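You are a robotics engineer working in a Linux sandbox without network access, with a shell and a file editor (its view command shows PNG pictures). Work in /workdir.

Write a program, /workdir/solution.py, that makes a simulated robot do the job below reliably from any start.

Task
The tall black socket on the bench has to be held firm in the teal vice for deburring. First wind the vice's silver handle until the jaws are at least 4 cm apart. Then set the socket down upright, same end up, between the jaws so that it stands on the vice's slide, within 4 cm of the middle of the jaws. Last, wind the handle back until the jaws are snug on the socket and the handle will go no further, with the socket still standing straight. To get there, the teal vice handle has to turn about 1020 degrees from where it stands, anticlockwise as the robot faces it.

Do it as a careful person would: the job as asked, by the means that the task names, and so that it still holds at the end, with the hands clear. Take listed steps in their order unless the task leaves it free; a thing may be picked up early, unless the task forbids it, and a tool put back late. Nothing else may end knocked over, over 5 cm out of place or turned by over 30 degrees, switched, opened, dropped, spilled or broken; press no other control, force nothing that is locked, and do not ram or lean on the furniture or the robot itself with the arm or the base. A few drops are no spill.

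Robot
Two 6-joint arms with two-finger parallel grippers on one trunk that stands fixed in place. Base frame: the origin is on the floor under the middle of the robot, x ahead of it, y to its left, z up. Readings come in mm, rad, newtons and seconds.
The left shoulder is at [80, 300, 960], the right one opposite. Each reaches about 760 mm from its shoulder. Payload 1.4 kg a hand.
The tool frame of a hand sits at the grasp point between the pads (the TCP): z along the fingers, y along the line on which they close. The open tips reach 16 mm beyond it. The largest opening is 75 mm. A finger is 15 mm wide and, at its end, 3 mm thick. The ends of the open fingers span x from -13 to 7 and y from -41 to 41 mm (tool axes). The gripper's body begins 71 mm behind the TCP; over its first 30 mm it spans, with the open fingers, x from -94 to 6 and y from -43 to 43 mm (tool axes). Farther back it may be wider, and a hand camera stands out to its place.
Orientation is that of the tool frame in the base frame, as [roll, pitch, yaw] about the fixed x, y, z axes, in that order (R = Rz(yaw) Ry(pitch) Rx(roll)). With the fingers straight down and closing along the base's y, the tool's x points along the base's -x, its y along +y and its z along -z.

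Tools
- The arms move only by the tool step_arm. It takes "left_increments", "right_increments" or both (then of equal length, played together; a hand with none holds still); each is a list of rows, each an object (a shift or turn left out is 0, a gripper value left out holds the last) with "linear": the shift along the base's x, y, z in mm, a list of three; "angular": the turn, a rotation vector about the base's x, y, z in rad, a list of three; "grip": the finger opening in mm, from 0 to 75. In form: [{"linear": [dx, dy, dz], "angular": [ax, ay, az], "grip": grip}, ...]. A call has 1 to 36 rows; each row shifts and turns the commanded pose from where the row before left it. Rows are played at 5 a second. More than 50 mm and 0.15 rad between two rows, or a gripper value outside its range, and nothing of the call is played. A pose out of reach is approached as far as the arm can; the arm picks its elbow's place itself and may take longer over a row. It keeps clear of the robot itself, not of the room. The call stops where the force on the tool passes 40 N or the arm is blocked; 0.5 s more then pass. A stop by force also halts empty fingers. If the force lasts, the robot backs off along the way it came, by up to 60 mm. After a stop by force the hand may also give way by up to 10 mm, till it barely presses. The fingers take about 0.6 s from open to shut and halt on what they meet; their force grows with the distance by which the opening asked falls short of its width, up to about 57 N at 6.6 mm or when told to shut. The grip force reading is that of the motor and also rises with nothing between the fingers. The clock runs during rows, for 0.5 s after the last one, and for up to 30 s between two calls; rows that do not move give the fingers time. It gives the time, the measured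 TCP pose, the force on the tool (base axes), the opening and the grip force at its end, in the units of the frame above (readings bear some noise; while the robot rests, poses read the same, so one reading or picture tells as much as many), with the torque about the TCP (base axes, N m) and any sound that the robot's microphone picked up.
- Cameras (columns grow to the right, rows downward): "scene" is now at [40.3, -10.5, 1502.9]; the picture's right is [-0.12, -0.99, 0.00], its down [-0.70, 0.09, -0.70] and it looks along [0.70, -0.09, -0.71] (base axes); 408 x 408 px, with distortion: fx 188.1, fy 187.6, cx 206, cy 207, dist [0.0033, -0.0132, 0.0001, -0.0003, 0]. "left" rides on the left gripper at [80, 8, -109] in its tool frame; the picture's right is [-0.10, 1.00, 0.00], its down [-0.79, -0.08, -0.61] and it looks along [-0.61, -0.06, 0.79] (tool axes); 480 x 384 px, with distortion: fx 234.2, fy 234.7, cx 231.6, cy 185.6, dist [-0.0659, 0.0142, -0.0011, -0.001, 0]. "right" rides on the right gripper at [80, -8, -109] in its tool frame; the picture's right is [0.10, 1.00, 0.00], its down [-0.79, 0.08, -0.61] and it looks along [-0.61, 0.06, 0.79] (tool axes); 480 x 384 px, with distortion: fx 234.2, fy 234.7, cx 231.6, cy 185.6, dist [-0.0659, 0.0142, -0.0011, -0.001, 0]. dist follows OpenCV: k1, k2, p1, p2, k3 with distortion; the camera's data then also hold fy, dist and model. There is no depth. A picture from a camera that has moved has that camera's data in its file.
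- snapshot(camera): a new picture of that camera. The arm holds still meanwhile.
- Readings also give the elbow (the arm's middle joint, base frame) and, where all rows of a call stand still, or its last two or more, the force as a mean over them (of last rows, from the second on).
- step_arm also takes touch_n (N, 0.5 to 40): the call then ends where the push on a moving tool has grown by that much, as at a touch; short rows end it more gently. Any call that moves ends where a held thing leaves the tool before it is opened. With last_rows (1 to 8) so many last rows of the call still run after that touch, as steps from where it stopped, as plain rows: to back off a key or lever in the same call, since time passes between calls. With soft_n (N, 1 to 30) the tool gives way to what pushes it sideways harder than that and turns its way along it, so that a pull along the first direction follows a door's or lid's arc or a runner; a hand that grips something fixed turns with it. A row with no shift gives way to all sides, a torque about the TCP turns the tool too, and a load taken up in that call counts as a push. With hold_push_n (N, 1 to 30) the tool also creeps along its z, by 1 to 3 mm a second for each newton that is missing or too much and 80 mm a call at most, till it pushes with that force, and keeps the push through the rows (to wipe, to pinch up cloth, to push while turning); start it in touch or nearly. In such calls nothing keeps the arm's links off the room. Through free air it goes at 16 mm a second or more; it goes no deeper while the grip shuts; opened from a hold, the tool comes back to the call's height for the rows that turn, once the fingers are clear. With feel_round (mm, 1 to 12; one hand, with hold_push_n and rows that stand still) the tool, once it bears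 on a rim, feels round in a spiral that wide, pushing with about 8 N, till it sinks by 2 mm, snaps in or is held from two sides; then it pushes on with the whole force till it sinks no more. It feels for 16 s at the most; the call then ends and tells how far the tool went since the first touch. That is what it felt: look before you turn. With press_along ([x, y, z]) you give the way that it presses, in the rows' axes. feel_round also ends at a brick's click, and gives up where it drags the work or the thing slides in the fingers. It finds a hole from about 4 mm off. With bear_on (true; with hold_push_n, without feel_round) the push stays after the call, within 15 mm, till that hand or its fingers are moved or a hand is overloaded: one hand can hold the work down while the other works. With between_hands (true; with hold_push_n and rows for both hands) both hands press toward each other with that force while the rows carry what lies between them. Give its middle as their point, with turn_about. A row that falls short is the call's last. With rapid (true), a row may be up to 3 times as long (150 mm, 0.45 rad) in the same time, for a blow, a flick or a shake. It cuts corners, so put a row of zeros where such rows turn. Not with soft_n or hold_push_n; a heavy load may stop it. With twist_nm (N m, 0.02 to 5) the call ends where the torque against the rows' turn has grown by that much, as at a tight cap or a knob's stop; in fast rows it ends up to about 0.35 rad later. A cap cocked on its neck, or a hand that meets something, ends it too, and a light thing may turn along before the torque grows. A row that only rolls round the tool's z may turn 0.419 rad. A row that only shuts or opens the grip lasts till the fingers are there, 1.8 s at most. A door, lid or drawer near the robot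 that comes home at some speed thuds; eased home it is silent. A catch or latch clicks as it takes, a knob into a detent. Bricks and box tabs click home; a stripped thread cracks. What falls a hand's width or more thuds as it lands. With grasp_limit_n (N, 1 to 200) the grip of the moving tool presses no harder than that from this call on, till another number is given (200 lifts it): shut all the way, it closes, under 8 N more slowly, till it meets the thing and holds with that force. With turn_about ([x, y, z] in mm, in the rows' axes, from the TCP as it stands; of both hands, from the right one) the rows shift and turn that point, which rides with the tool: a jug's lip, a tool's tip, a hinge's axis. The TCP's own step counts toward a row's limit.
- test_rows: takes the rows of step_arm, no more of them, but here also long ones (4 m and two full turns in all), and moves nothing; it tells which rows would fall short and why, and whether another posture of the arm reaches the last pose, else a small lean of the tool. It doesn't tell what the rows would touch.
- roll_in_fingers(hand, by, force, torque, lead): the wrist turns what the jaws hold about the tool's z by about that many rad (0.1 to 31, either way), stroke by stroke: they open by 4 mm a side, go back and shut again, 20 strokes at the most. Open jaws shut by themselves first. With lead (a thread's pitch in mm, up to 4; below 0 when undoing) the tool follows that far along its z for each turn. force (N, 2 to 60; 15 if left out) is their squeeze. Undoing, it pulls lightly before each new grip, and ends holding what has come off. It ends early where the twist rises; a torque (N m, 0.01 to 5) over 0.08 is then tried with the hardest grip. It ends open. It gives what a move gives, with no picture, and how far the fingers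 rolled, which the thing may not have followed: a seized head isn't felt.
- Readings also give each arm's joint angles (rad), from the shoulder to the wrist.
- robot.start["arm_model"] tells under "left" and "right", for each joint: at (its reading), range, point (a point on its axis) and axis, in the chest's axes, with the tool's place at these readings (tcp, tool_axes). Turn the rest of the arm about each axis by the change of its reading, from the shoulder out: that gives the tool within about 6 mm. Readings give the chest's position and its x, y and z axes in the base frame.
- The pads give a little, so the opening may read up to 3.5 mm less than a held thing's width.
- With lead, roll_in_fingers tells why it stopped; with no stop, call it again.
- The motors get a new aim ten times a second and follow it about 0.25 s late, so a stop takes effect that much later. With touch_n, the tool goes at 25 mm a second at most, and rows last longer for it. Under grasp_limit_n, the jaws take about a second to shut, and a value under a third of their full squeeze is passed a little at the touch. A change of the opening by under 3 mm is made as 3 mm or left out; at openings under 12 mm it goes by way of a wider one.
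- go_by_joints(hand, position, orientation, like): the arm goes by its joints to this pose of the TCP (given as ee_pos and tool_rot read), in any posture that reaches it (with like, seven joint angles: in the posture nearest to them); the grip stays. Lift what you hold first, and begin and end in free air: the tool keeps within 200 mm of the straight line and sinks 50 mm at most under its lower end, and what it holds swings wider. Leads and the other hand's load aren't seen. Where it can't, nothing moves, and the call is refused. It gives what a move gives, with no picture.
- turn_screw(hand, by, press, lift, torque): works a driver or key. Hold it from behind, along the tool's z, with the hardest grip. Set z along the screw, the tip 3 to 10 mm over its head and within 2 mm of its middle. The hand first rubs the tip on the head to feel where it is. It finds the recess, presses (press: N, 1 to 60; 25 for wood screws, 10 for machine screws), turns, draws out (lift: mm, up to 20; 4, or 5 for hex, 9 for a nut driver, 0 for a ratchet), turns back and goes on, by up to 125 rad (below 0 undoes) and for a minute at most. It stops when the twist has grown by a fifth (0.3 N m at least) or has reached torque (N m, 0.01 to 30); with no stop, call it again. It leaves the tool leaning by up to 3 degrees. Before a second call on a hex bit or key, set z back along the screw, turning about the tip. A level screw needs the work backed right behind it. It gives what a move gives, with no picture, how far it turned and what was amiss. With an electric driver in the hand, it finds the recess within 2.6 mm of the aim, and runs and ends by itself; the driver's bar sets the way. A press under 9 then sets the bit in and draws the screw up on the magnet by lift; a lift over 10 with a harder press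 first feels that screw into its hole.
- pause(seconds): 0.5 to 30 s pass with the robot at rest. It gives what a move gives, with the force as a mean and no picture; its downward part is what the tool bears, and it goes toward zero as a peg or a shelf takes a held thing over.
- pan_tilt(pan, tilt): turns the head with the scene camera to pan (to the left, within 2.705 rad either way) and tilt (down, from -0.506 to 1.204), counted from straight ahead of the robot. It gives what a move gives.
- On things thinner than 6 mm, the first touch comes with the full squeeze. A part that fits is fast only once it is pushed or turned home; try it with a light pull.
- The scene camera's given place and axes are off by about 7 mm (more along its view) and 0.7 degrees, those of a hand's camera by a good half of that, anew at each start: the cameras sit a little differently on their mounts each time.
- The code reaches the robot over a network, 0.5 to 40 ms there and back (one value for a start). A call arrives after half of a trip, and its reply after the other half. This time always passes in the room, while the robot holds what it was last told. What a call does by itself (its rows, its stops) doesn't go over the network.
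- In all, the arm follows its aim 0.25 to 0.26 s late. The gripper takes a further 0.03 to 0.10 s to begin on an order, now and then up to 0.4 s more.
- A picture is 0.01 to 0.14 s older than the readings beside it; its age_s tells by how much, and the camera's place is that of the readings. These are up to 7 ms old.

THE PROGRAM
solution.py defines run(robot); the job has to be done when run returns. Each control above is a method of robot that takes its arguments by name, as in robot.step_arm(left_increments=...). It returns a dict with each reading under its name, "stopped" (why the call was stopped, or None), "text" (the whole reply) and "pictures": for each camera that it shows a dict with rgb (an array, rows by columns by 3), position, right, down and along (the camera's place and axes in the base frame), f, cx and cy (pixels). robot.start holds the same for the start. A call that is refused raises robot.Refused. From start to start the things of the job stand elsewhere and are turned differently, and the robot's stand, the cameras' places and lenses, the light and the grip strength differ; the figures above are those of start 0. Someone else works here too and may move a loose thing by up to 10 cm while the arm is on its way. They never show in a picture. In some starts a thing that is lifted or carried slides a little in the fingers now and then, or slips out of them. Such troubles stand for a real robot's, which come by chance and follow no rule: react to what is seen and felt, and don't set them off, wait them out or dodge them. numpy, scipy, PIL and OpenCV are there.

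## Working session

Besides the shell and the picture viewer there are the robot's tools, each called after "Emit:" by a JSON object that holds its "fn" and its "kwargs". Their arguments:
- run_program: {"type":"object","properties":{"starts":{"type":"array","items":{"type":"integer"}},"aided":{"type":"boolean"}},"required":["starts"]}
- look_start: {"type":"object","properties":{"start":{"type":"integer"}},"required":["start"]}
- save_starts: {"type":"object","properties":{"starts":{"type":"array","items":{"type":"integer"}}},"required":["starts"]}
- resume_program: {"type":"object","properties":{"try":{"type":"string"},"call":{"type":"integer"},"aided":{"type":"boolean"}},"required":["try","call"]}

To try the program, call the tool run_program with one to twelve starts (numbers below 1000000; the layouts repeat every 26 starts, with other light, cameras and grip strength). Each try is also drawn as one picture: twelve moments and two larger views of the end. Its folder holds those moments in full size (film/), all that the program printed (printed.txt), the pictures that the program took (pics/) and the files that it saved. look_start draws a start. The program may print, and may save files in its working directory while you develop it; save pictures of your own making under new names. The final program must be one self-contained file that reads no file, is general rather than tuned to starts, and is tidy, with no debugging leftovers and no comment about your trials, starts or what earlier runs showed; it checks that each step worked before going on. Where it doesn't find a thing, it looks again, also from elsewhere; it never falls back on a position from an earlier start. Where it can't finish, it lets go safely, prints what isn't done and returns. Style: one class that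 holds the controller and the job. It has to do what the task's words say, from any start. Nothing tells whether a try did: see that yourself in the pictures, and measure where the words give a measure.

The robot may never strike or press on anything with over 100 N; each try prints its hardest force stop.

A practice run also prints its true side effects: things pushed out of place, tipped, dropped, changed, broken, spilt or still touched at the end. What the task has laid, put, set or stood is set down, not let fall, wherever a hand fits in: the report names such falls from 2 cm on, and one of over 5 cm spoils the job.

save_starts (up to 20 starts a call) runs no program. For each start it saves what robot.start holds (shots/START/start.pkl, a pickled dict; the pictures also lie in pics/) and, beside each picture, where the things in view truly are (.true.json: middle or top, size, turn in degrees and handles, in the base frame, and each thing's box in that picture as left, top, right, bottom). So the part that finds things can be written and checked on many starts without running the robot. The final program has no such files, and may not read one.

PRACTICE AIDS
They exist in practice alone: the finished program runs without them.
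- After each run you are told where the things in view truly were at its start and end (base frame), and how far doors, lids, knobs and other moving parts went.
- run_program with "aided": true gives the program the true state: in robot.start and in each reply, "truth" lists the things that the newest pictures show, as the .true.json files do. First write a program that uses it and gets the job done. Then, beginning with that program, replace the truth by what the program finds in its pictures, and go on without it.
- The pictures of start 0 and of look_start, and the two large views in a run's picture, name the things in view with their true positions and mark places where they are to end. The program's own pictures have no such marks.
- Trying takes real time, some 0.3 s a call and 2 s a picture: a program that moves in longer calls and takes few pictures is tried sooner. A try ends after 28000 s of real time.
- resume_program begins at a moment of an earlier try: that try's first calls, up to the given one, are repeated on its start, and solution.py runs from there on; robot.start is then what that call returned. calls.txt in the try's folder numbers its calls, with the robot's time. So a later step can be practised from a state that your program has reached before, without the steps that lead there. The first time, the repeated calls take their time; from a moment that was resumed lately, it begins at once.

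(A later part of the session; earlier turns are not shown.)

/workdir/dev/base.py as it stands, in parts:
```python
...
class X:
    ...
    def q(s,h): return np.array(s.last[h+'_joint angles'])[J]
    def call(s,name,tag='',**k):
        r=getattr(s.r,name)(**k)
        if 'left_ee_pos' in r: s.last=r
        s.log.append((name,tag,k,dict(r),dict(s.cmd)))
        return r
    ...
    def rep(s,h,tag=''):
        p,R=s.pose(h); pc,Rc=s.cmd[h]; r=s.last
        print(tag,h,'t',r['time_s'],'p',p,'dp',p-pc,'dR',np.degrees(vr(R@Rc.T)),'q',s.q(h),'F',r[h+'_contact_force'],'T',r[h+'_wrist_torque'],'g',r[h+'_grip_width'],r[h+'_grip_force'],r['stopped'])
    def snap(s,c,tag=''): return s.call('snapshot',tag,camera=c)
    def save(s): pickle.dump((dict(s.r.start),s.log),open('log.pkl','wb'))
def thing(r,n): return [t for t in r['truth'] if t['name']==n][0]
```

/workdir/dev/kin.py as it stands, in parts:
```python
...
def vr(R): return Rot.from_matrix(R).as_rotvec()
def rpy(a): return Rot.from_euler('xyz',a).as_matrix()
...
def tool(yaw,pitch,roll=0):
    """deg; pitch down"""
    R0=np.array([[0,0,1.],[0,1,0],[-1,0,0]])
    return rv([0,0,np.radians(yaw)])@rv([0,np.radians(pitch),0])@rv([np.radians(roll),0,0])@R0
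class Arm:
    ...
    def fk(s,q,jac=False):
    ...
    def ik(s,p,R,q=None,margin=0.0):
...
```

View /workdir/m1.png

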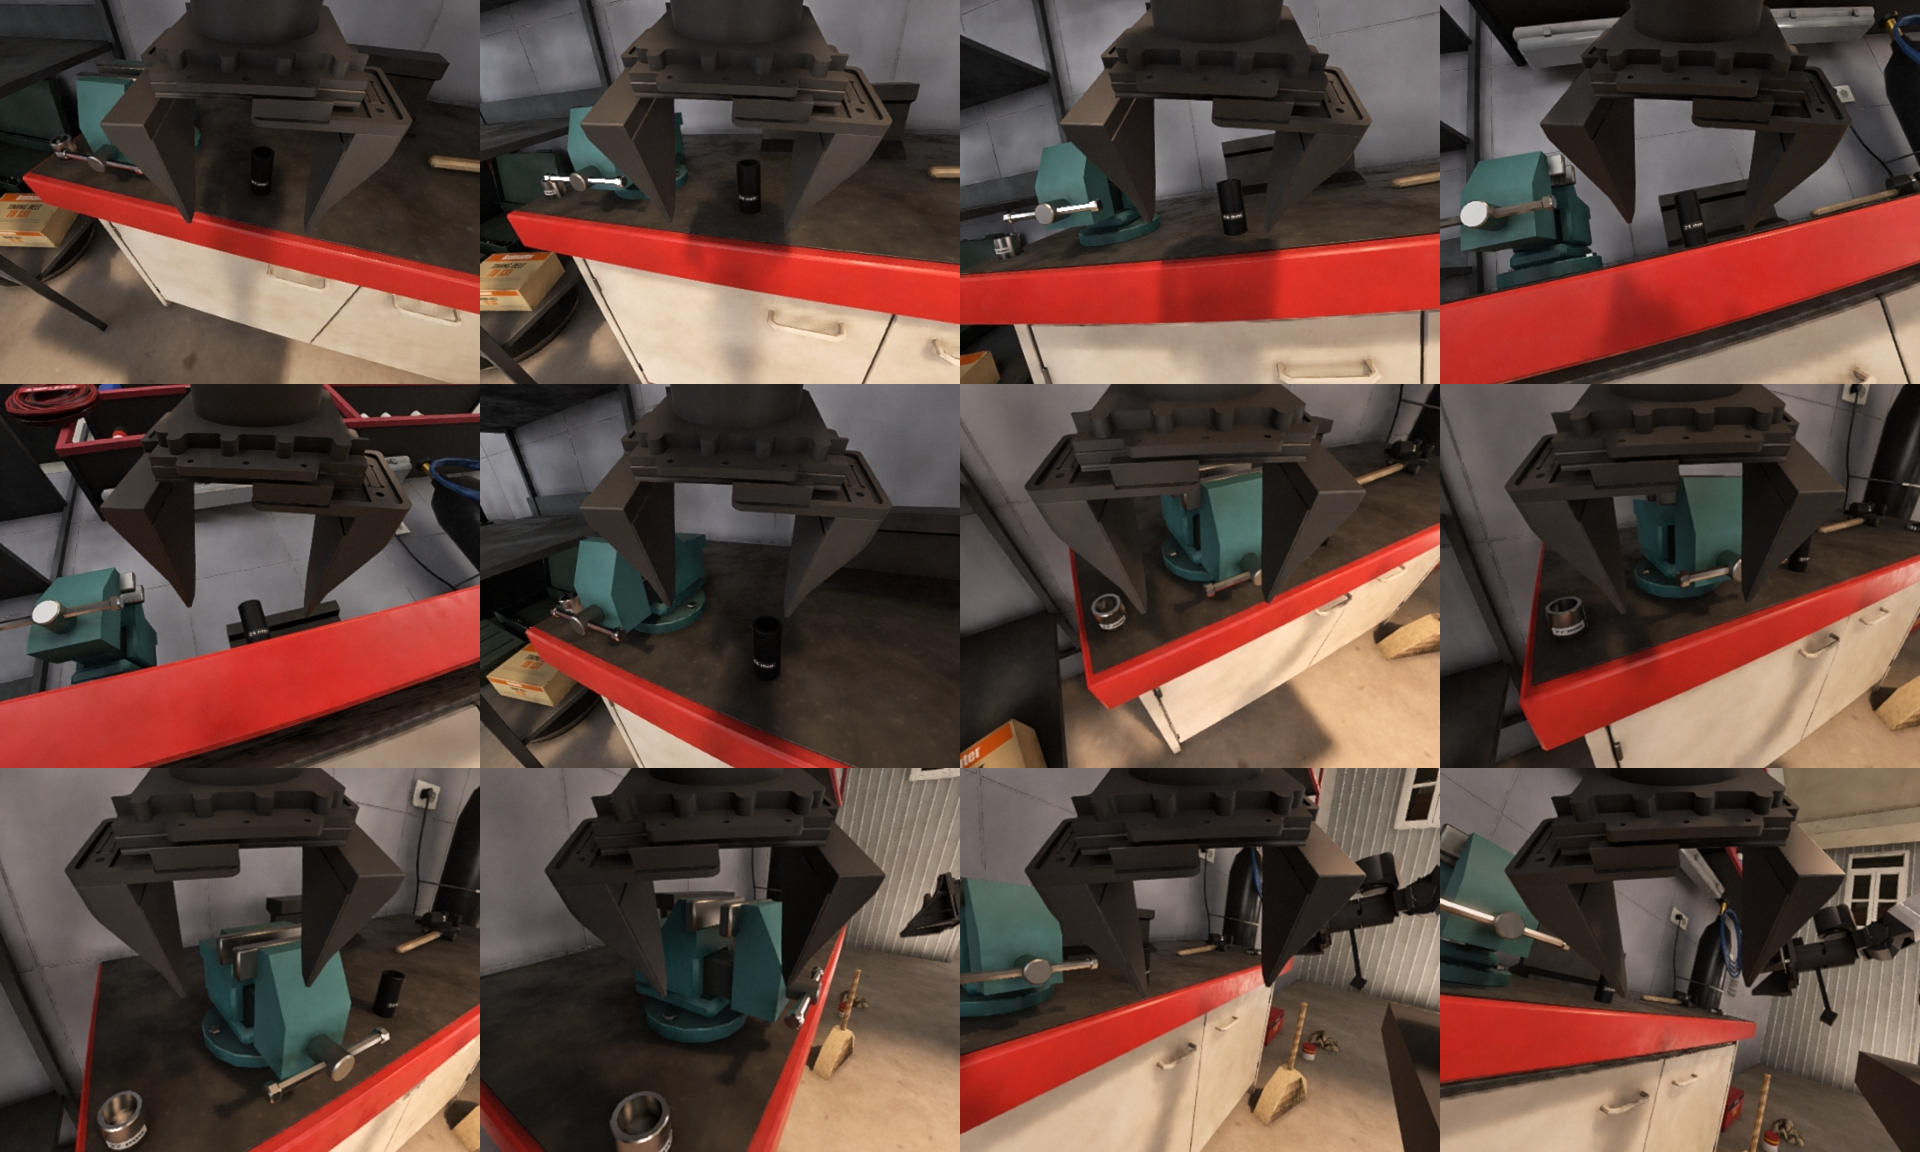

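```bash
cd /workdir && cat >> dev/base.py <<'EOF'
def jrows(A,q0,q1,step=30,ang=0.1):
    n=1
    while True:
        P=[A.fk(q0+(q1-q0)*t) for t in np.linspace(0,1,n+1)]
        rows=[(b[0]-a[0],vr(b[1]@a[1].T)) for a,b in zip(P,P[1:])]
        if max(max(np.linalg.norm(d)/step,np.linalg.norm(w)/ang) for d,w in rows)<=1: break
        n+=1
    return [{'linear':d.tolist(),'angular':w.tolist()} for d,w in rows]
def jmove(x,h,p,R,tag='',grip=None):
    A=x.A[h]
    q0,_=A.ik(*x.cmd[h],x.q(h))
    q1,e=A.ik(np.asarray(p,float),R,margin=0.04)
    if e>1: print('IK short',tag,e)
    rows=jrows(A,q0,q1)+[{}]*2
    if grip is not None: rows[0]['grip']=grip
    x.cmd[h]=A.fk(q1)
    for i in range(0,len(rows),36):
        r=x.call('step_arm',tag,**{h+'_increments':rows[i:i+36]})
        for k in r:
            if 'reach' in k: print(k,r[k])
    x.rep(h,tag)
EOF
cat > dev/e1.py <<'EOF'
def run(robot):
    x=X(robot)
    try:
        H=np.array(thing(robot.start,'teal vice handle')['centre'])
        def go(h,d,y,p,ro=0,both=False,grip=None):
            jmove(x,h,H+d,tool(y,p,ro),tag=str((d,y,p,ro)),grip=grip)
            x.snap(h)
            if both: x.snap('left' if h=='right' else 'right')
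        go('right',[-130,-250,120],10,70)
        go('right',[-60,-60,130],30,62)
        go('right',[0,-20,140],30,50)
        go('right',[60,-20,140],35,36)
        go('right',[-10,-60,130],10,50,-40)
        go('right',[-60,-60,80],30,60)
        go('right',[-60,-30,40],20,40)
        go('right',[-60,0,-20],0,20)
        go('right',[-60,0,-44],0,0)
        go('right',[-60,0,0],0,45)
        go('right',[-60,-100,100],40,45)
        go('right',[60,-100,100],70,45)
        go('right',[80,-120,40],80,40)
        go('right',[0,-220,60],10,55)
        go('right',[20,-220,0],10,35)
        go('right',[-100,-220,60],10,10)
        go('left',[-130,200,120],-10,70)
        go('left',[-60,60,130],-30,68)
        go('left',[-60,60,80],-30,60)
        go('left',[30,40,140],-30,55)
        go('left',[100,20,130],-25,42)
        go('left',[90,60,140],-50,42)
        go('left',[97,90,110],-85,35)
        go('left',[97,110,60],-85,35)
        go('left',[-60,100,130],-30,60)
        go('left',[-160,-50,90],-80,45)
        go('left',[-160,-90,30],-90,35)
        x.snap('scene')
    finally: x.save()
EOF
cat dev/kin.py dev/base.py dev/e1.py > solution.py
```

```text
(no output)
```

Emit:
{"fn": "run_program", "kwargs": {"starts": [2], "aided": true}}

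```text
start 2: the program ran to its end; ended at 59 s after 55 calls; force stops 0; side effects: none; picture: runs/005_start2/film.png
truly, at the start (base frame, mm): teal vice handle middle [533.0, 70.0, 915.0], turned to 1620.0 degrees (shut 0.0, open 2880.0); impact socket middle [610.0, -150.0, 877.0], turned -90.0 degrees; teal vice jaws top [630.0, 70.0, 937.0], turned -90.0 degrees; socket middle [600.0, 251.0, 859.0], turned -90.0 degrees; teal vice jaw middle [622.0, 70.0, 930.0], slid to 27.0 (shut 0.0, open 48.0)
truly, at the end (base frame, mm): teal vice handle middle [533.0, 70.0, 915.0], turned to 1620.0 degrees (shut 0.0, open 2880.0); impact socket middle [609.0, -153.0, 877.0], turned -90.0 degrees; teal vice jaw middle [622.0, 70.0, 930.0], slid to 27.0 (shut 0.0, open 48.0); rail anvil middle [920.0, -282.0, 915.0], turned -90.0 degrees
truly, parts that move: teal vice handle turns from 0 (shut) to 2880 (open) degrees: 1620 at the start, 1620 to 1620 on the way, 1620 at the end; teal vice jaw slides from 0 (shut) to 48 (open) mm: 27 at the start, 27 to 27 on the way, 27 at the end
ft t 38.3 p [ 402.2  272.1 1028.3] dp [-0.8  2.1 -6.7] dR [0.39 0.81 0.71] q [ 0.08  0.15  1.47  1.19  1.55 -0.08] F [-0.2, 0.3, -2.1] T [-0.02, -0.08, 0.03] g 75.0 0.0 None
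([-60, 60, 130], -30, 68, 0) left t 40.5 p [ 472.9  133.  1047.8] dp [-0.09  3.    2.81] dR [-0.03 -0.64  0.75] q [ 0.38  0.58  0.79  1.38  1.52 -0.12] F [0.4, 0.1, 0.6] T [0.0, -0.07, 0.06] g 75.0 0.0 None
([-60, 60, 80], -30, 60, 0) left t 41.8 p [473.5 130.6 991.4] dp [ 0.5  0.6 -3.6] dR [0.37 0.49 0.22] q [ 0.38  0.37  1.37  0.89  1.5  -0.13] F [4.3, -2.5, 0.4] T [0.01, 0.03, 0.0] g 75.0 0.1 None
IK short ([30, 40, 140], -30, 55, 0) 30.21424805323891
([30, 40, 140], -30, 55, 0) left t 43.8 p [ 554.1  113.6 1032.3] dp [0.09 0.45 3.09] dR [ 0.01 -0.51  0.11] q [ 0.34  0.92  0.29  1.37  1.47 -0.15] F [-3.2, 0.7, -0.6] T [-0.04, -0.05, -0.05] g 75.0 0.0 None
IK short ([100, 20, 130], -25, 42, 0) 24.527193400537993
([100, 20, 130], -25, 42, 0) left t 45.4 p [ 623.9   92.3 1034. ] dp [-3.2   0.26 11.  ] dR [ 0.01 -0.78 -0.4 ] q [ 0.34  1.    0.28  1.06  1.5  -0.07] F [-2.1, 1.1, 1.6] T [0.01, 0.03, -0.01] g 75.0 0.1 None
IK short ([90, 60, 140], -50, 42, 0) 58.13788346885547
([90, 60, 140], -50, 42, 0) left t 47.4 p [ 611.7  125.4 1023.1] dp [ 6.59 -7.73 18.29] dR [-1.57 -3.63 -0.25] q [ 0.2   0.99  0.31  1.16  1.08 -0.47] F [-2.0, -0.5, -0.3] T [-0.07, -0.04, 0.06] g 75.0 0.1 None
IK short ([97, 90, 110], -85, 35, 0) 145.02079399930565
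([97, 90, 110], -85, 35, 0) left t 49.9 p [573.1 158.  901.3] dp [ 0.72 -1.37 -1.29] dR [ 0.38 -0.07  0.29] q [ 0.06  1.23  0.34  1.44  0.64 -1.12] F [6.6, -0.6, 0.3] T [0.1, 0.06, -0.02] g 75.0 0.1 None
IK short ([97, 110, 60], -85, 35, 0) 116.12217400453319
([97, 110, 60], -85, 35, 0) left t 51.0 p [579.7 177.9 883.8] dp [ 1.39 -0.13  3.26] dR [ 0.66 -0.63  0.22] q [ 0.02  1.26  0.34  1.44  0.64 -1.23] F [-3.0, -0.1, 0.9] T [0.07, 0.0, 0.05] g 75.0 0.1 None
([-60, 100, 130], -30, 60, 0) left t 54.2 p [ 472.8  171.1 1042.5] dp [-0.2  1.1 -2.5] dR [ 0.43  0.59 -0.24] q [ 0.28  0.35  1.19  1.1   1.45 -0.22] F [3.8, 0.2, 1.0] T [0.01, 0.0, -0.04] g 75.0 0.1 None
([-160, -50, 90], -80, 45, 0) left t 57.2 p [ 373.3   23.3 1002.4] dp [ 0.3  3.3 -2.6] dR [0.6  0.68 0.75] q [ 0.57  0.16  1.67  0.72  1.03 -0.64] F [4.1, -1.4, 0.9] T [0.06, 0.04, 0.07] g 75.0 0.0 None
([-160, -90, 30], -90, 35, 0) left t 58.8 p [374.8 -18.5 950.2] dp [1.8 1.5 5.2] dR [-0.   -0.58  0.95] q [ 0.59  0.26  1.86  0.34  0.83 -0.7 ] F [0.0, 1.6, 1.4] T [0.09, 0.05, 0.06] g 75.0 0.0 None
```

```bash
cd /workdir; head -22 runs/005_start2/printed.txt | cut -c1-230;  python3 -c "
from PIL import Image,ImageDraw
import glob
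f=sorted(glob.glob('runs/005_start2/pics/0*_[lr]*.png'))[2:]
for n,ff in (('m1.png',f[1:13]),('m2.png',f[13:16]+f[18:27])):
  W=Image.new('RGB',(480*4,384*3))
  for i,k in enumerate(ff):
    im=Image.open(k).rotate(180).point(lambda v:255*(v/255)**0.7); ImageDraw.Draw(im).text((5,5),k[-13:],fill='yellow')
    W.paste(im,((i%4)*480,(i//4)*384))
  W.save(n)"
```

```text
([-130, -250, 120], 10, 70, 0) right t 2.4 p [ 403.3 -180.  1029.4] dp [ 0.3  0.  -5.6] dR [-0.06  0.81  0.32] q [0.34 0.23 1.37 1.22 1.62 0.15] F [-0.1, -0.8, -2.2] T [0.06, -0.05, 0.06] g 75.0 0.0 None
IK short ([-60, -60, 130], 30, 62, 0) 38.341008191632724
([-60, -60, 130], 30, 62, 0) right t 4.9 p [ 463.9    2.5 1016. ] dp [-0.74 -1.04  5.26] dR [ 0.52 -0.33 -0.3 ] q [0.65 0.93 0.31 1.47 1.63 0.12] F [-2.5, -1.8, -0.3] T [0.05, 0.0, 0.01] g 75.0 0.0 None
IK short ([0, -20, 140], 30, 50, 0) 98.38006481198748
([0, -20, 140], 30, 50, 0) right t 6.3 p [499.2  24.9 971.7] dp [-3.58 -1.85 -1.67] dR [-0.4   0.91 -0.08] q [0.65 1.06 0.27 1.33 1.65 0.1 ] F [-1.2, -1.3, 0.1] T [-0.02, 0.04, -0.02] g 75.0 0.1 None
IK short ([60, -20, 140], 35, 36, 0) 37.10633216368335
([60, -20, 140], 35, 36, 0) right t 8.1 p [ 568.    43.1 1005.4] dp [-17.75  -2.21 -15.94] dR [-2.14  4.68 -0.06] q [ 0.59  1.11  0.17  1.07  1.54 -0.  ] F [0.0, 1.9, 1.4] T [0.04, -0.01, -0.2] g 75.0 0.0 None
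IK short ([-10, -60, 130], 10, 50, -40) 30.89855743325567
([-10, -60, 130], 10, 50, -40) right t 10.5 p [ 516.     3.9 1024.8] dp [0.15 0.2  6.21] dR [ 1.14 -0.7  -0.1 ] q [ 0.71  1.06  0.11  1.38  1.9  -0.28] F [-1.2, -2.5, -2.7] T [0.01, 0.06, 0.08] g 75.0 0.1 None
([-60, -60, 80], 30, 60, 0) right t 12.7 p [475.7  13.4 994. ] dp [ 2.7  3.4 -1. ] dR [-3.36  3.25  0.26] q [0.66 1.11 0.06 1.53 1.65 0.11] F [10.0, 8.8, 10.1] T [-0.05, -0.06, 0.0] g 75.0 0.1 None
([-60, -30, 40], 20, 40, 0) right t 14.6 p [487.8  49.1 965.9] dp [14.8  9.1 10.9] dR [-11.27  15.66  -1.09] q [0.74 1.18 0.06 1.41 1.85 0.3 ] F [10.5, 9.7, 8.1] T [-0.04, 0.04, 0.06] g 75.0 0.1 None
([-60, 0, -20], 0, 20, 0) right t 16.8 p [483.4  95.4 897.1] dp [10.4 25.4  2.1] dR [ -9.9   11.69 -15.51] q [0.96 1.41 0.06 1.28 2.58 0.89] F [4.2, 14.6, 5.7] T [-0.04, 0.09, 0.05] g 75.0 0.1 None
([-60, 0, -44], 0, 0, 0) right t 18.6 p [485.2 106.8 869.2] dp [12.21 36.81 -1.8 ] dR [ -7.37  18.72 -22.52] q [1.02 1.52 0.08 1.14 2.82 0.95] F [0.5, 16.9, 2.3] T [0.01, 0.02, 0.01] g 75.0 0.1 None
([-60, 0, 0], 0, 45, 0) right t 21.5 p [490.5  92.3 886.9] dp [ 17.5  22.3 -28.1] dR [-8.51  2.16 -2.15] q [0.87 1.37 0.07 1.27 2.22 0.7 ] F [6.2, 11.2, 2.3] T [-0.04, -0.02, 0.01] g 75.0 0.0 None
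([-60, -100, 100], 40, 45, 0) right t 24.1 p [ 492.   -15.4 1012.1] dp [19.  14.6 -2.9] dR [-9.95 14.69 -0.54] q [ 0.56  1.07  0.06  1.54  1.49 -0.09] F [9.1, 6.5, 5.1] T [0.03, -0.04, -0.04] g 75.0 0.0 None
IK short ([60, -100, 100], 70, 45, 0) 99.52252567192521
([60, -100, 100], 70, 45, 0) right t 26.5 p [550.2 -41.9 931.7] dp [-1.99  2.58 -3.74] dR [-0.28  0.5  -0.16] q [ 0.37  1.22  0.15  1.38  1.01 -0.65] F [-0.8, 0.9, -1.3] T [-0.04, 0.03, -0.09] g 75.0 0.0 None
IK short ([80, -120, 40], 80, 40, 0) 80.11034573333447
([80, -120, 40], 80, 40, 0) right t 28.1 p [575.8 -58.7 898.1] dp [-0.66  0.76  5.48] dR [-0.23 -0.48 -0.08] q [ 0.28  1.3   0.18  1.31  0.83 -0.88] F [2.3, -0.7, 2.4] T [0.0, -0.01, -0.02] g 75.0 0.1 None
([0, -220, 60], 10, 55, 0) right t 31.9 p [ 553.7 -143.1  962.5] dp [ 20.7   6.9 -12.5] dR [-3.92 13.36  0.88] q [0.32 1.16 0.07 1.54 1.64 0.11] F [12.6, 3.6, 5.7] T [0.02, -0.05, 0.09] g 75.0 0.0 None
([20, -220, 0], 10, 35, 0) right t 33.7 p [ 553.7 -143.   962.6] dp [ 0.7  7.  47.6] dR [-7.46 33.1   0.68] q [0.32 1.16 0.07 1.54 1.64 0.11] F [12.6, 3.7, 6.3] T [0.02, -0.04, 0.04] g 75.0 0.1 None
([-100, -220, 60], 10, 10, 0) right t 36.1 p [ 539.2 -101.7  989.5] dp [106.2  48.3  14.5] dR [-17.09  49.61 -10.48] q [0.48 1.12 0.08 1.54 1.93 0.28] F [4.4, 3.1, 3.4] T [0.02, 0.01, 0.01] g 75.0 0.0 stopped in row 7 (right hand)
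```

View /workdir/m1.png

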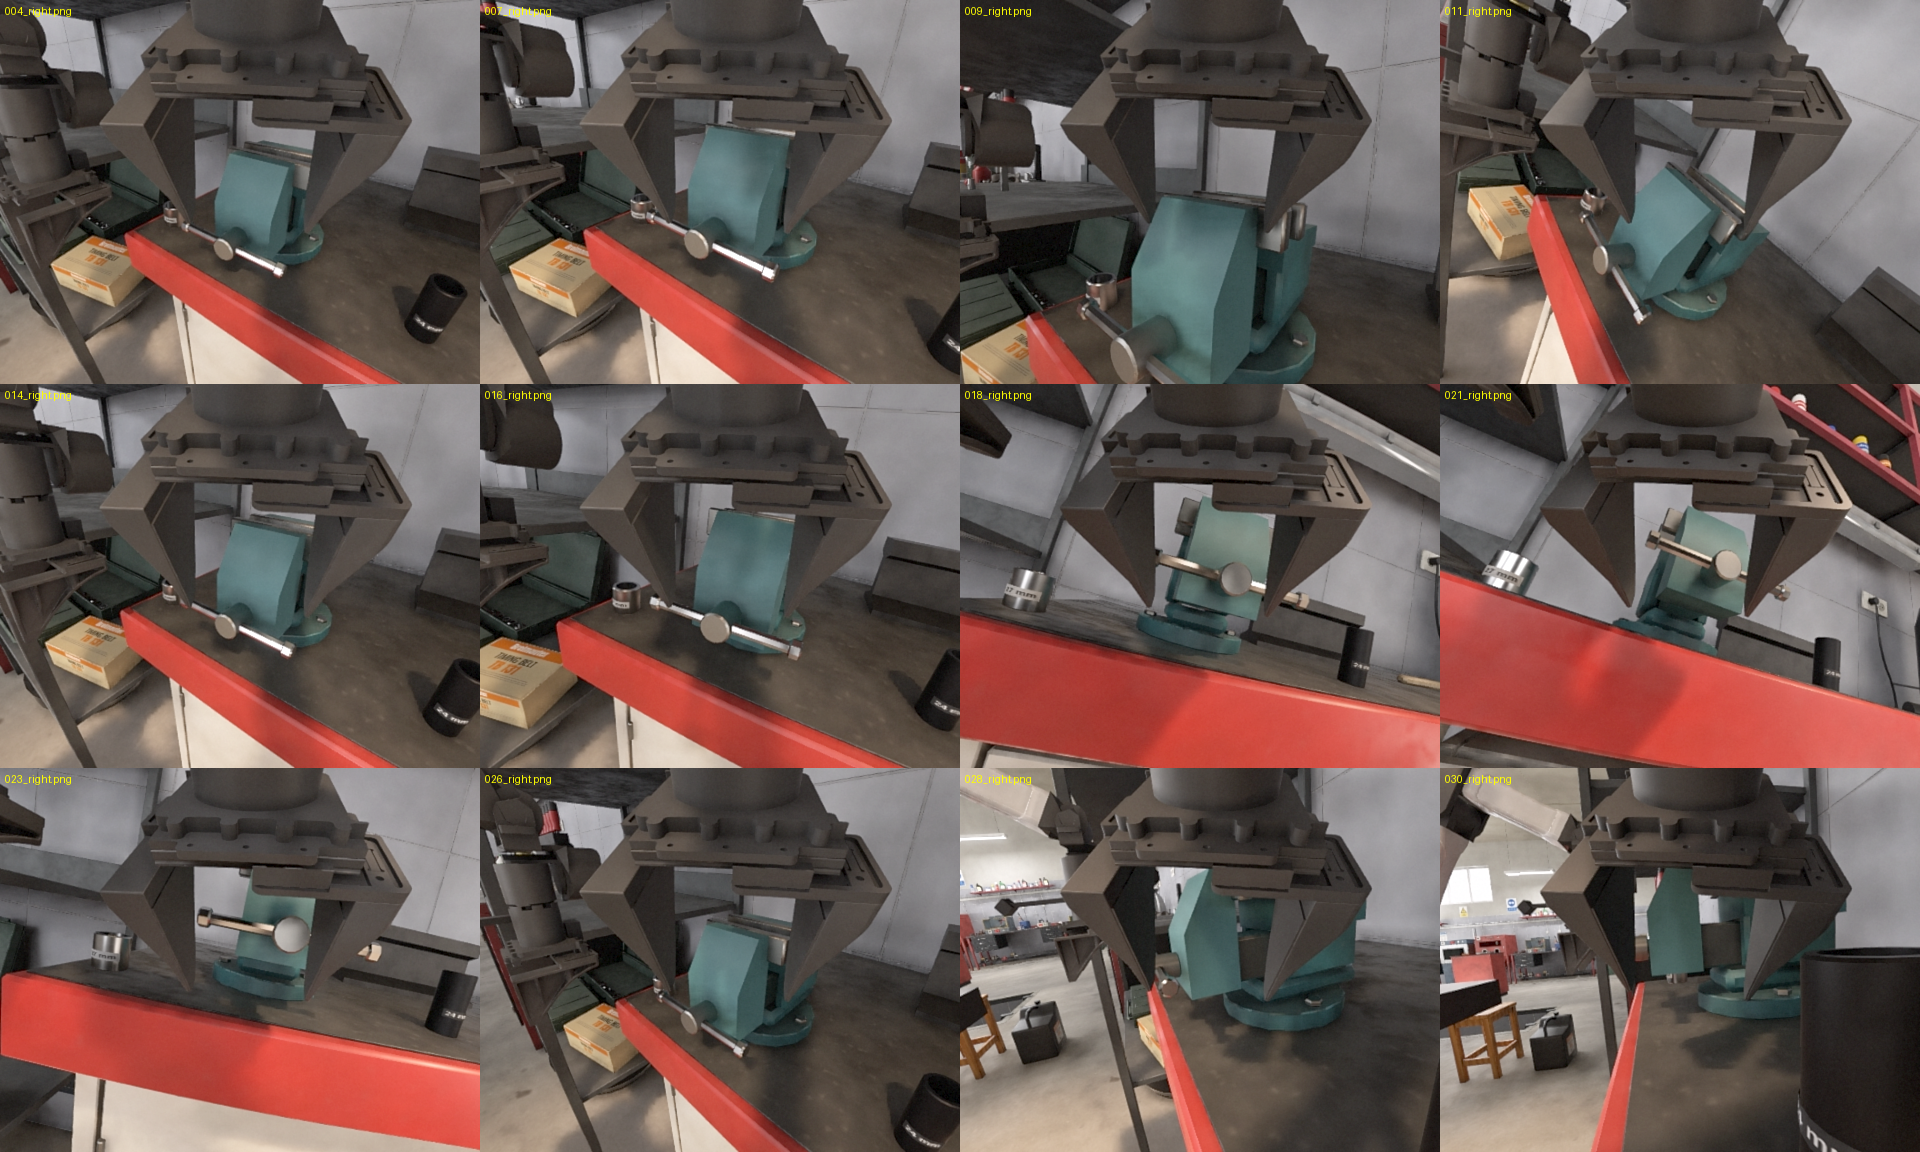

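View /workdir/m2.png

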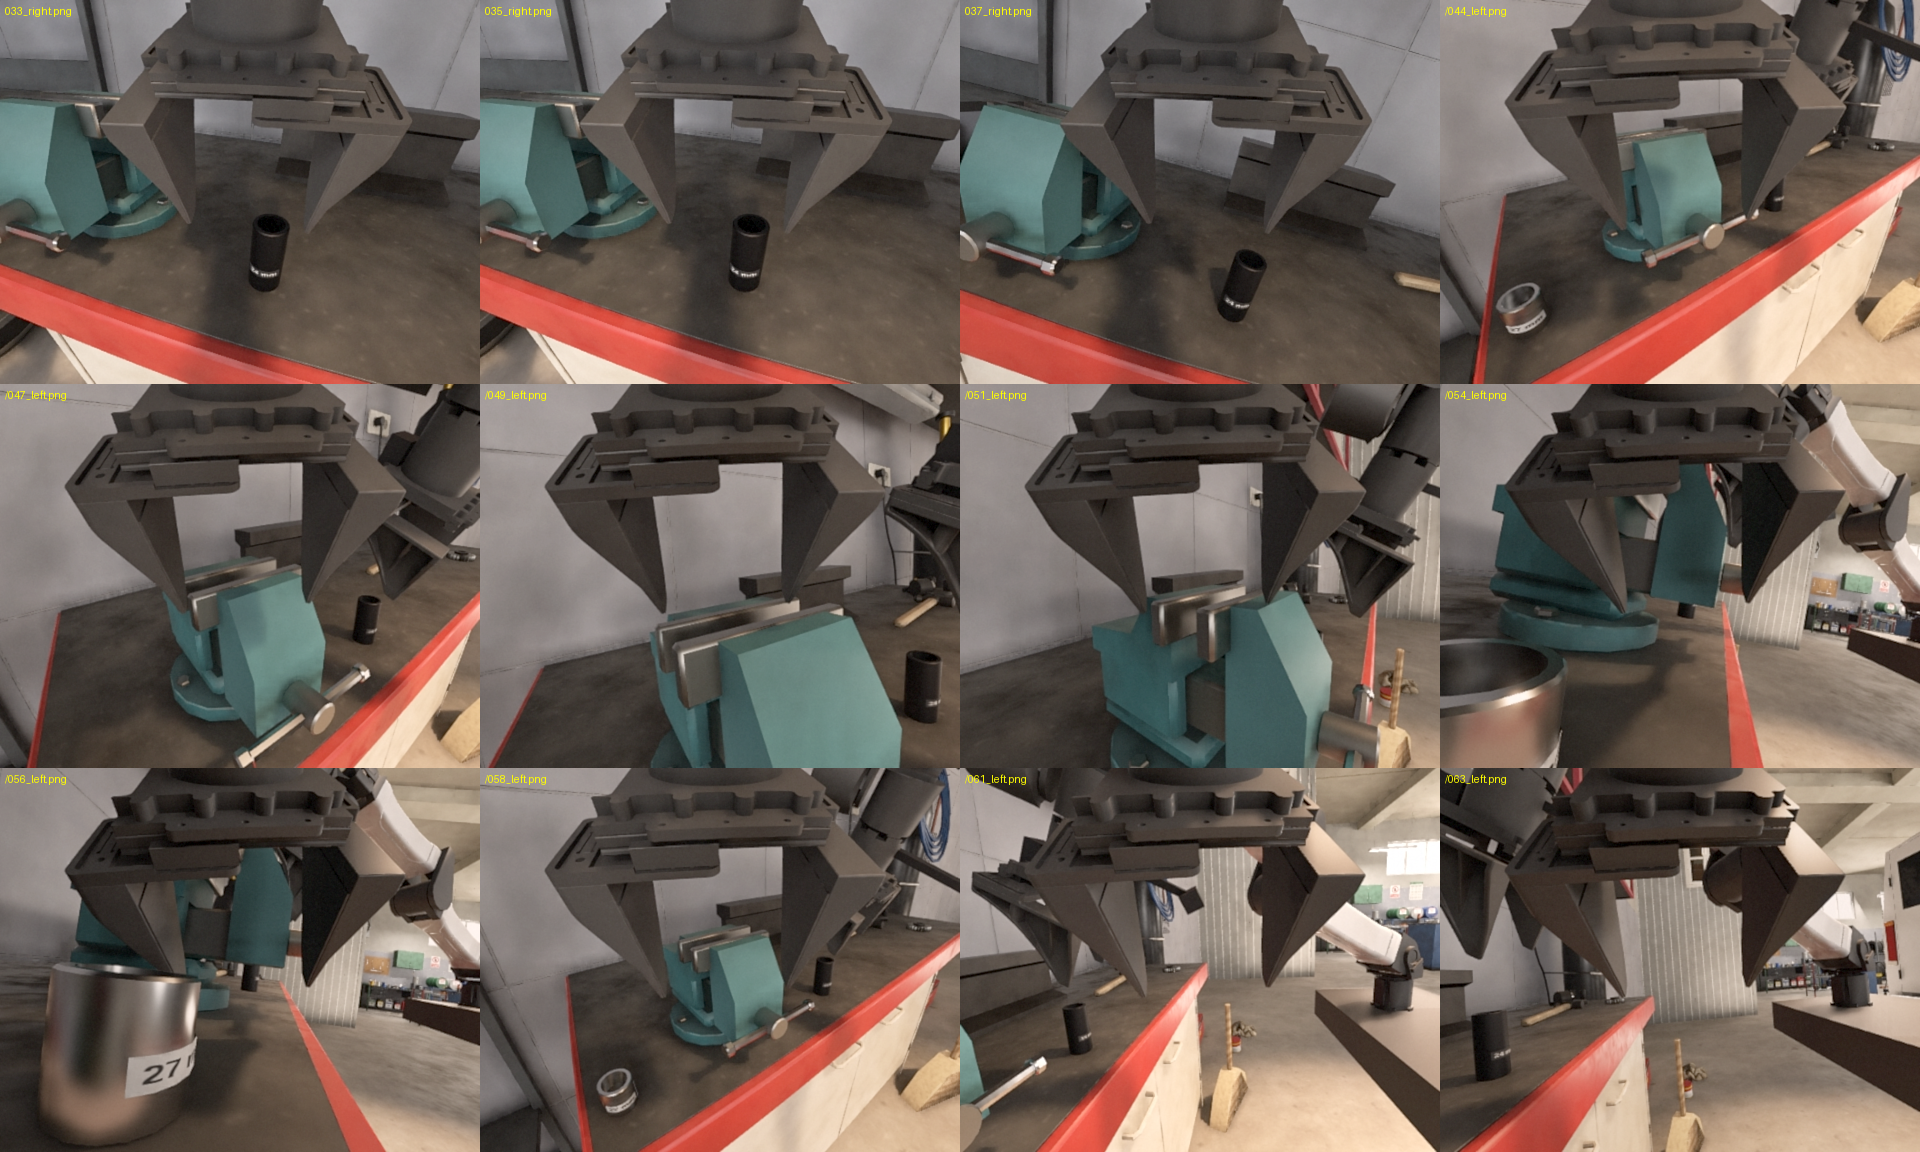

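```bash
cd /workdir; cat > dev/util.py <<'EOF'
import sys,pickle,json,glob
sys.path.insert(0,'/workdir/dev')
from kin import *
from PIL import Image,ImageDraw
np.set_printoptions(precision=2,suppress=True,linewidth=170)
def loadpic(path):
    d=json.load(open(path[:-4]+'.json')); d['rgb']=np.array(Image.open(path).convert('RGB')); return d
def campose(d):
    R=np.array([d['right'],d['down'],d['along']]).T
    return np.array(d['position'],float),Rot.from_matrix(R).as_matrix()
def Kof(d): return np.array([[d['f'],0,d['cx']],[0,d['fy'],d['cy']],[0,0,1.]])
def proj(d,P,pose=None):
    p,R=pose or campose(d)
    c=(np.asarray(P,float).reshape(-1,3)-p)@R
    return cv2.projectPoints(c,np.zeros(3),np.zeros(3),Kof(d),np.array(d['dist'],float))[0].reshape(-1,2)
def zoom(d,box,s,gamma=0.7,grid=10,segs=None):
    """upright (rotated 180) zoom; box and labels are in raw pixel coordinates"""
    x0,y0,x1,y1=box
    im=Image.fromarray(d['rgb']).crop(box).resize(((x1-x0)*s,(y1-y0)*s),Image.BICUBIC).point(lambda v:255*(v/255)**gamma).rotate(180)
    D=ImageDraw.Draw(im); W,H=im.size
    f=lambda u,v:(W-(u-x0+.5)*s,H-(v-y0+.5)*s)
    if grid:
        for u in range((x0//grid+1)*grid,x1,grid):
            for v in range((y0//grid+1)*grid,y1,grid):
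                a,b=f(u,v); D.ellipse((a-1,b-1,a+1,b+1),fill='yellow')
            if u%20==0: D.text((f(u,0)[0]-8,2),str(u),fill='yellow')
        for v in range((y0//grid+1)*grid,y1,grid):
            if v%20==0: D.text((2,f(0,v)[1]-5),str(v),fill='yellow')
    for sg in segs or []:
        D.line([f(*p) for p in sg],fill='magenta')
    return im
def sheet(ims,cols,name):
    w=max(i.size[0] for i in ims); h=max(i.size[1] for i in ims)
    W=Image.new('RGB',(w*cols,h*((len(ims)+cols-1)//cols)))
    for i,im in enumerate(ims): W.paste(im,((i%cols)*w,(i//cols)*h))
    W.save(name)
EOF
cat > dev/t2.py <<'EOF'
from util import *
st,log=pickle.load(open('runs/005_start2/log.pkl','rb'))
A={s:Arm(st,s) for s in('left','right')}
for n,tag,k,r,c in log[::4]:
    if n!='step_arm': continue
    h='left' if 'left_increments' in k else 'right'
    p,R=A[h].fk(np.array(r[h+'_joint angles'])[J])
    print(h,p-r[h+'_ee_pos'],np.degrees(vr(R@rpy(r[h+'_tool_rot']).T)))
print(log[30][3]['text'])
P='runs/005_start2/pics/'
sheet([zoom(loadpic(P+'047_left.png'),(100,0,320,220),4),zoom(loadpic(P+'051_left.png'),(50,0,360,220),3),zoom(loadpic(P+'009_right.png'),(110,0,370,210),4),zoom(loadpic(P+'007_right.png'),(130,80,330,280),4)],2,'m1.png')
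EOF
PYTHONPATH=dev python3 dev/t2.py
```

```text
Traceback (most recent call last):
  File "/workdir/dev/t2.py", line 1, in <module>
    from util import *
  File "/workdir/dev/util.py", line 3, in <module>
    from kin import *
  File "/workdir/dev/kin.py", line 1, in <module>
    import numpy as np, cv2
ModuleNotFoundError: No module named 'cv2'
```

View /workdir/m1.png

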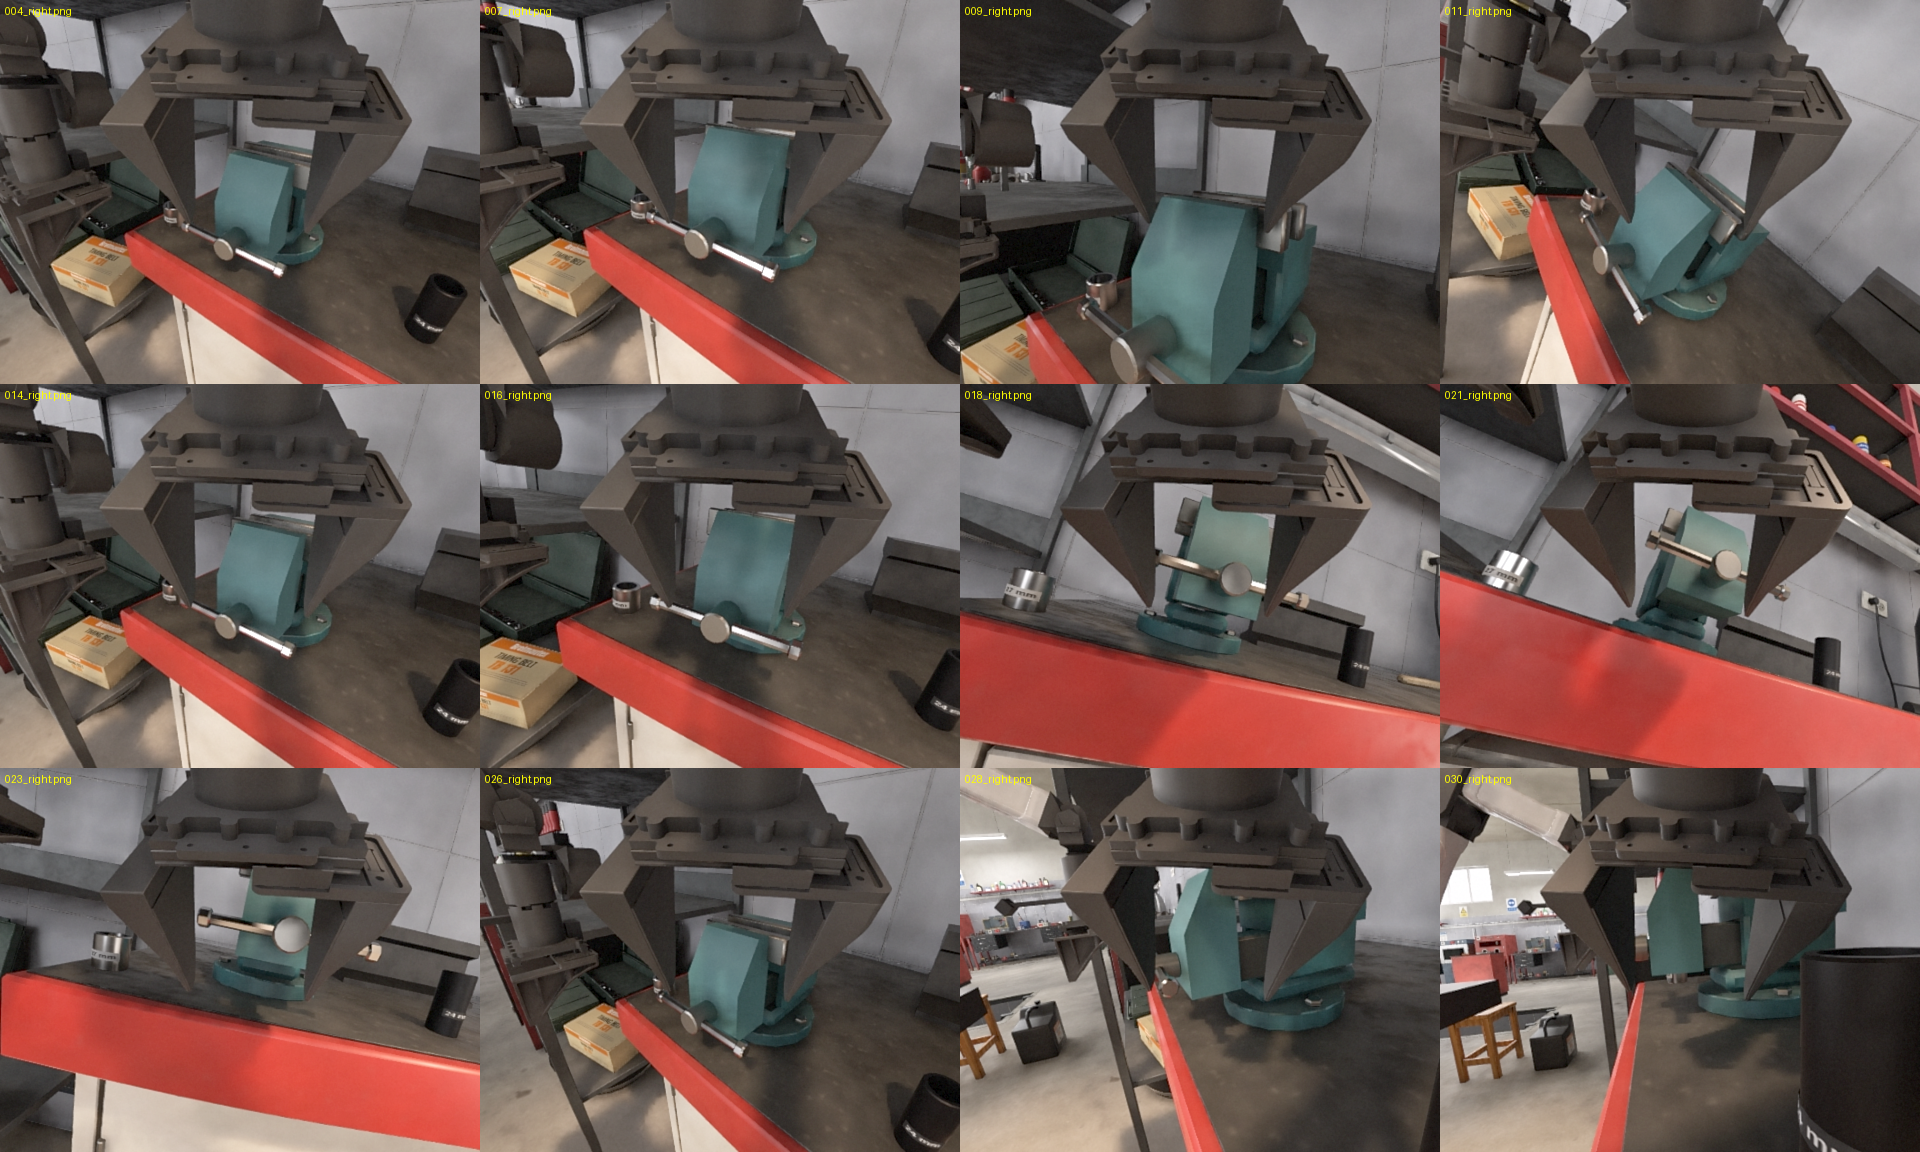

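```bash
cd /workdir; python3 dev/t2.py
```

```text
right [-0.39  0.41 -0.22] [0.07 0.05 0.01]
right [ 0.28 -0.03 -0.05] [-0.03 -0.03 -0.02]
right [0.1  0.62 0.13] [ 0.01 -0.09  0.11]
right [ 0.48  0.04 -0.28] [ 0.05 -0.03 -0.04]
right [-0.17  0.35 -0.6 ] [-0.07  0.03  0.01]
right [ 0.37 -0.23  0.11] [-0.06 -0.05 -0.04]
right [ 0.09  0.23 -0.05] [-0.05 -0.04  0.07]
right [ 0.05  0.36 -0.41] [-0.08 -0.01  0.02]
left [-0.23  0.56 -0.45] [0.12 0.09 0.03]
left [ 0.09  0.15 -0.63] [-0.    0.07  0.05]
left [ 0.07  0.41 -0.39] [0.   0.04 0.05]
left [-0.13 -0.05  0.09] [-0.01  0.04 -0.07]
left [-0.13 -0.17  0.08] [-0.05 -0.09 -0.1 ]
left [ 0.45  0.46 -0.22] [-0.01 -0.01 -0.02]
time_s: 36.1
left_ee_pos: [398.3, 301.6, 886.2]
left_tool_rot: [-3.137, 0.005, 3.142]
left_contact_force: [-1.0, 0.2, -0.2]
left_mean force: [-0.2, 0.41, -0.4]
left_wrist_torque: [0.01, 0.0, -0.01]
left_grip_width: 75.0
left_grip_force: 0.1
left_joint angles: [-0.007, 0.464, 0.0, 1.623, 1.047, 1.566, -0.007]
left_elbow: [198.1, 301.0, 1195.8]
right_ee_pos: [539.2, -101.7, 989.5]
right_tool_rot: [-2.913, 0.487, -2.958]
right_contact_force: [4.4, 3.1, 3.4]
right_mean force: [9.38, 6.75, 4.47]
right_wrist_torque: [0.02, 0.01, 0.01]
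right_grip_width: 75.0
right_grip_force: 0.0
right_joint angles: [0.482, 1.117, 0.0, 0.08, 1.539, 1.929, 0.283]
right_elbow: [288.0, -180.9, 1076.1]
right joints allow a turn about the tool's z of: [0.0, -0.524]
chest position: [0.1, 0.1, 959.8]
chest axes: [[1.0, 0.0, 0.0], [0.0, 1.0, 0.0], [0.0, 0.0, 1.0]]
head pan, tilt: [0.01, 0.969]
stops so far: 1
stopped in row 7 (right hand): the arm was blocked; the commanded pose is now the measured one
```

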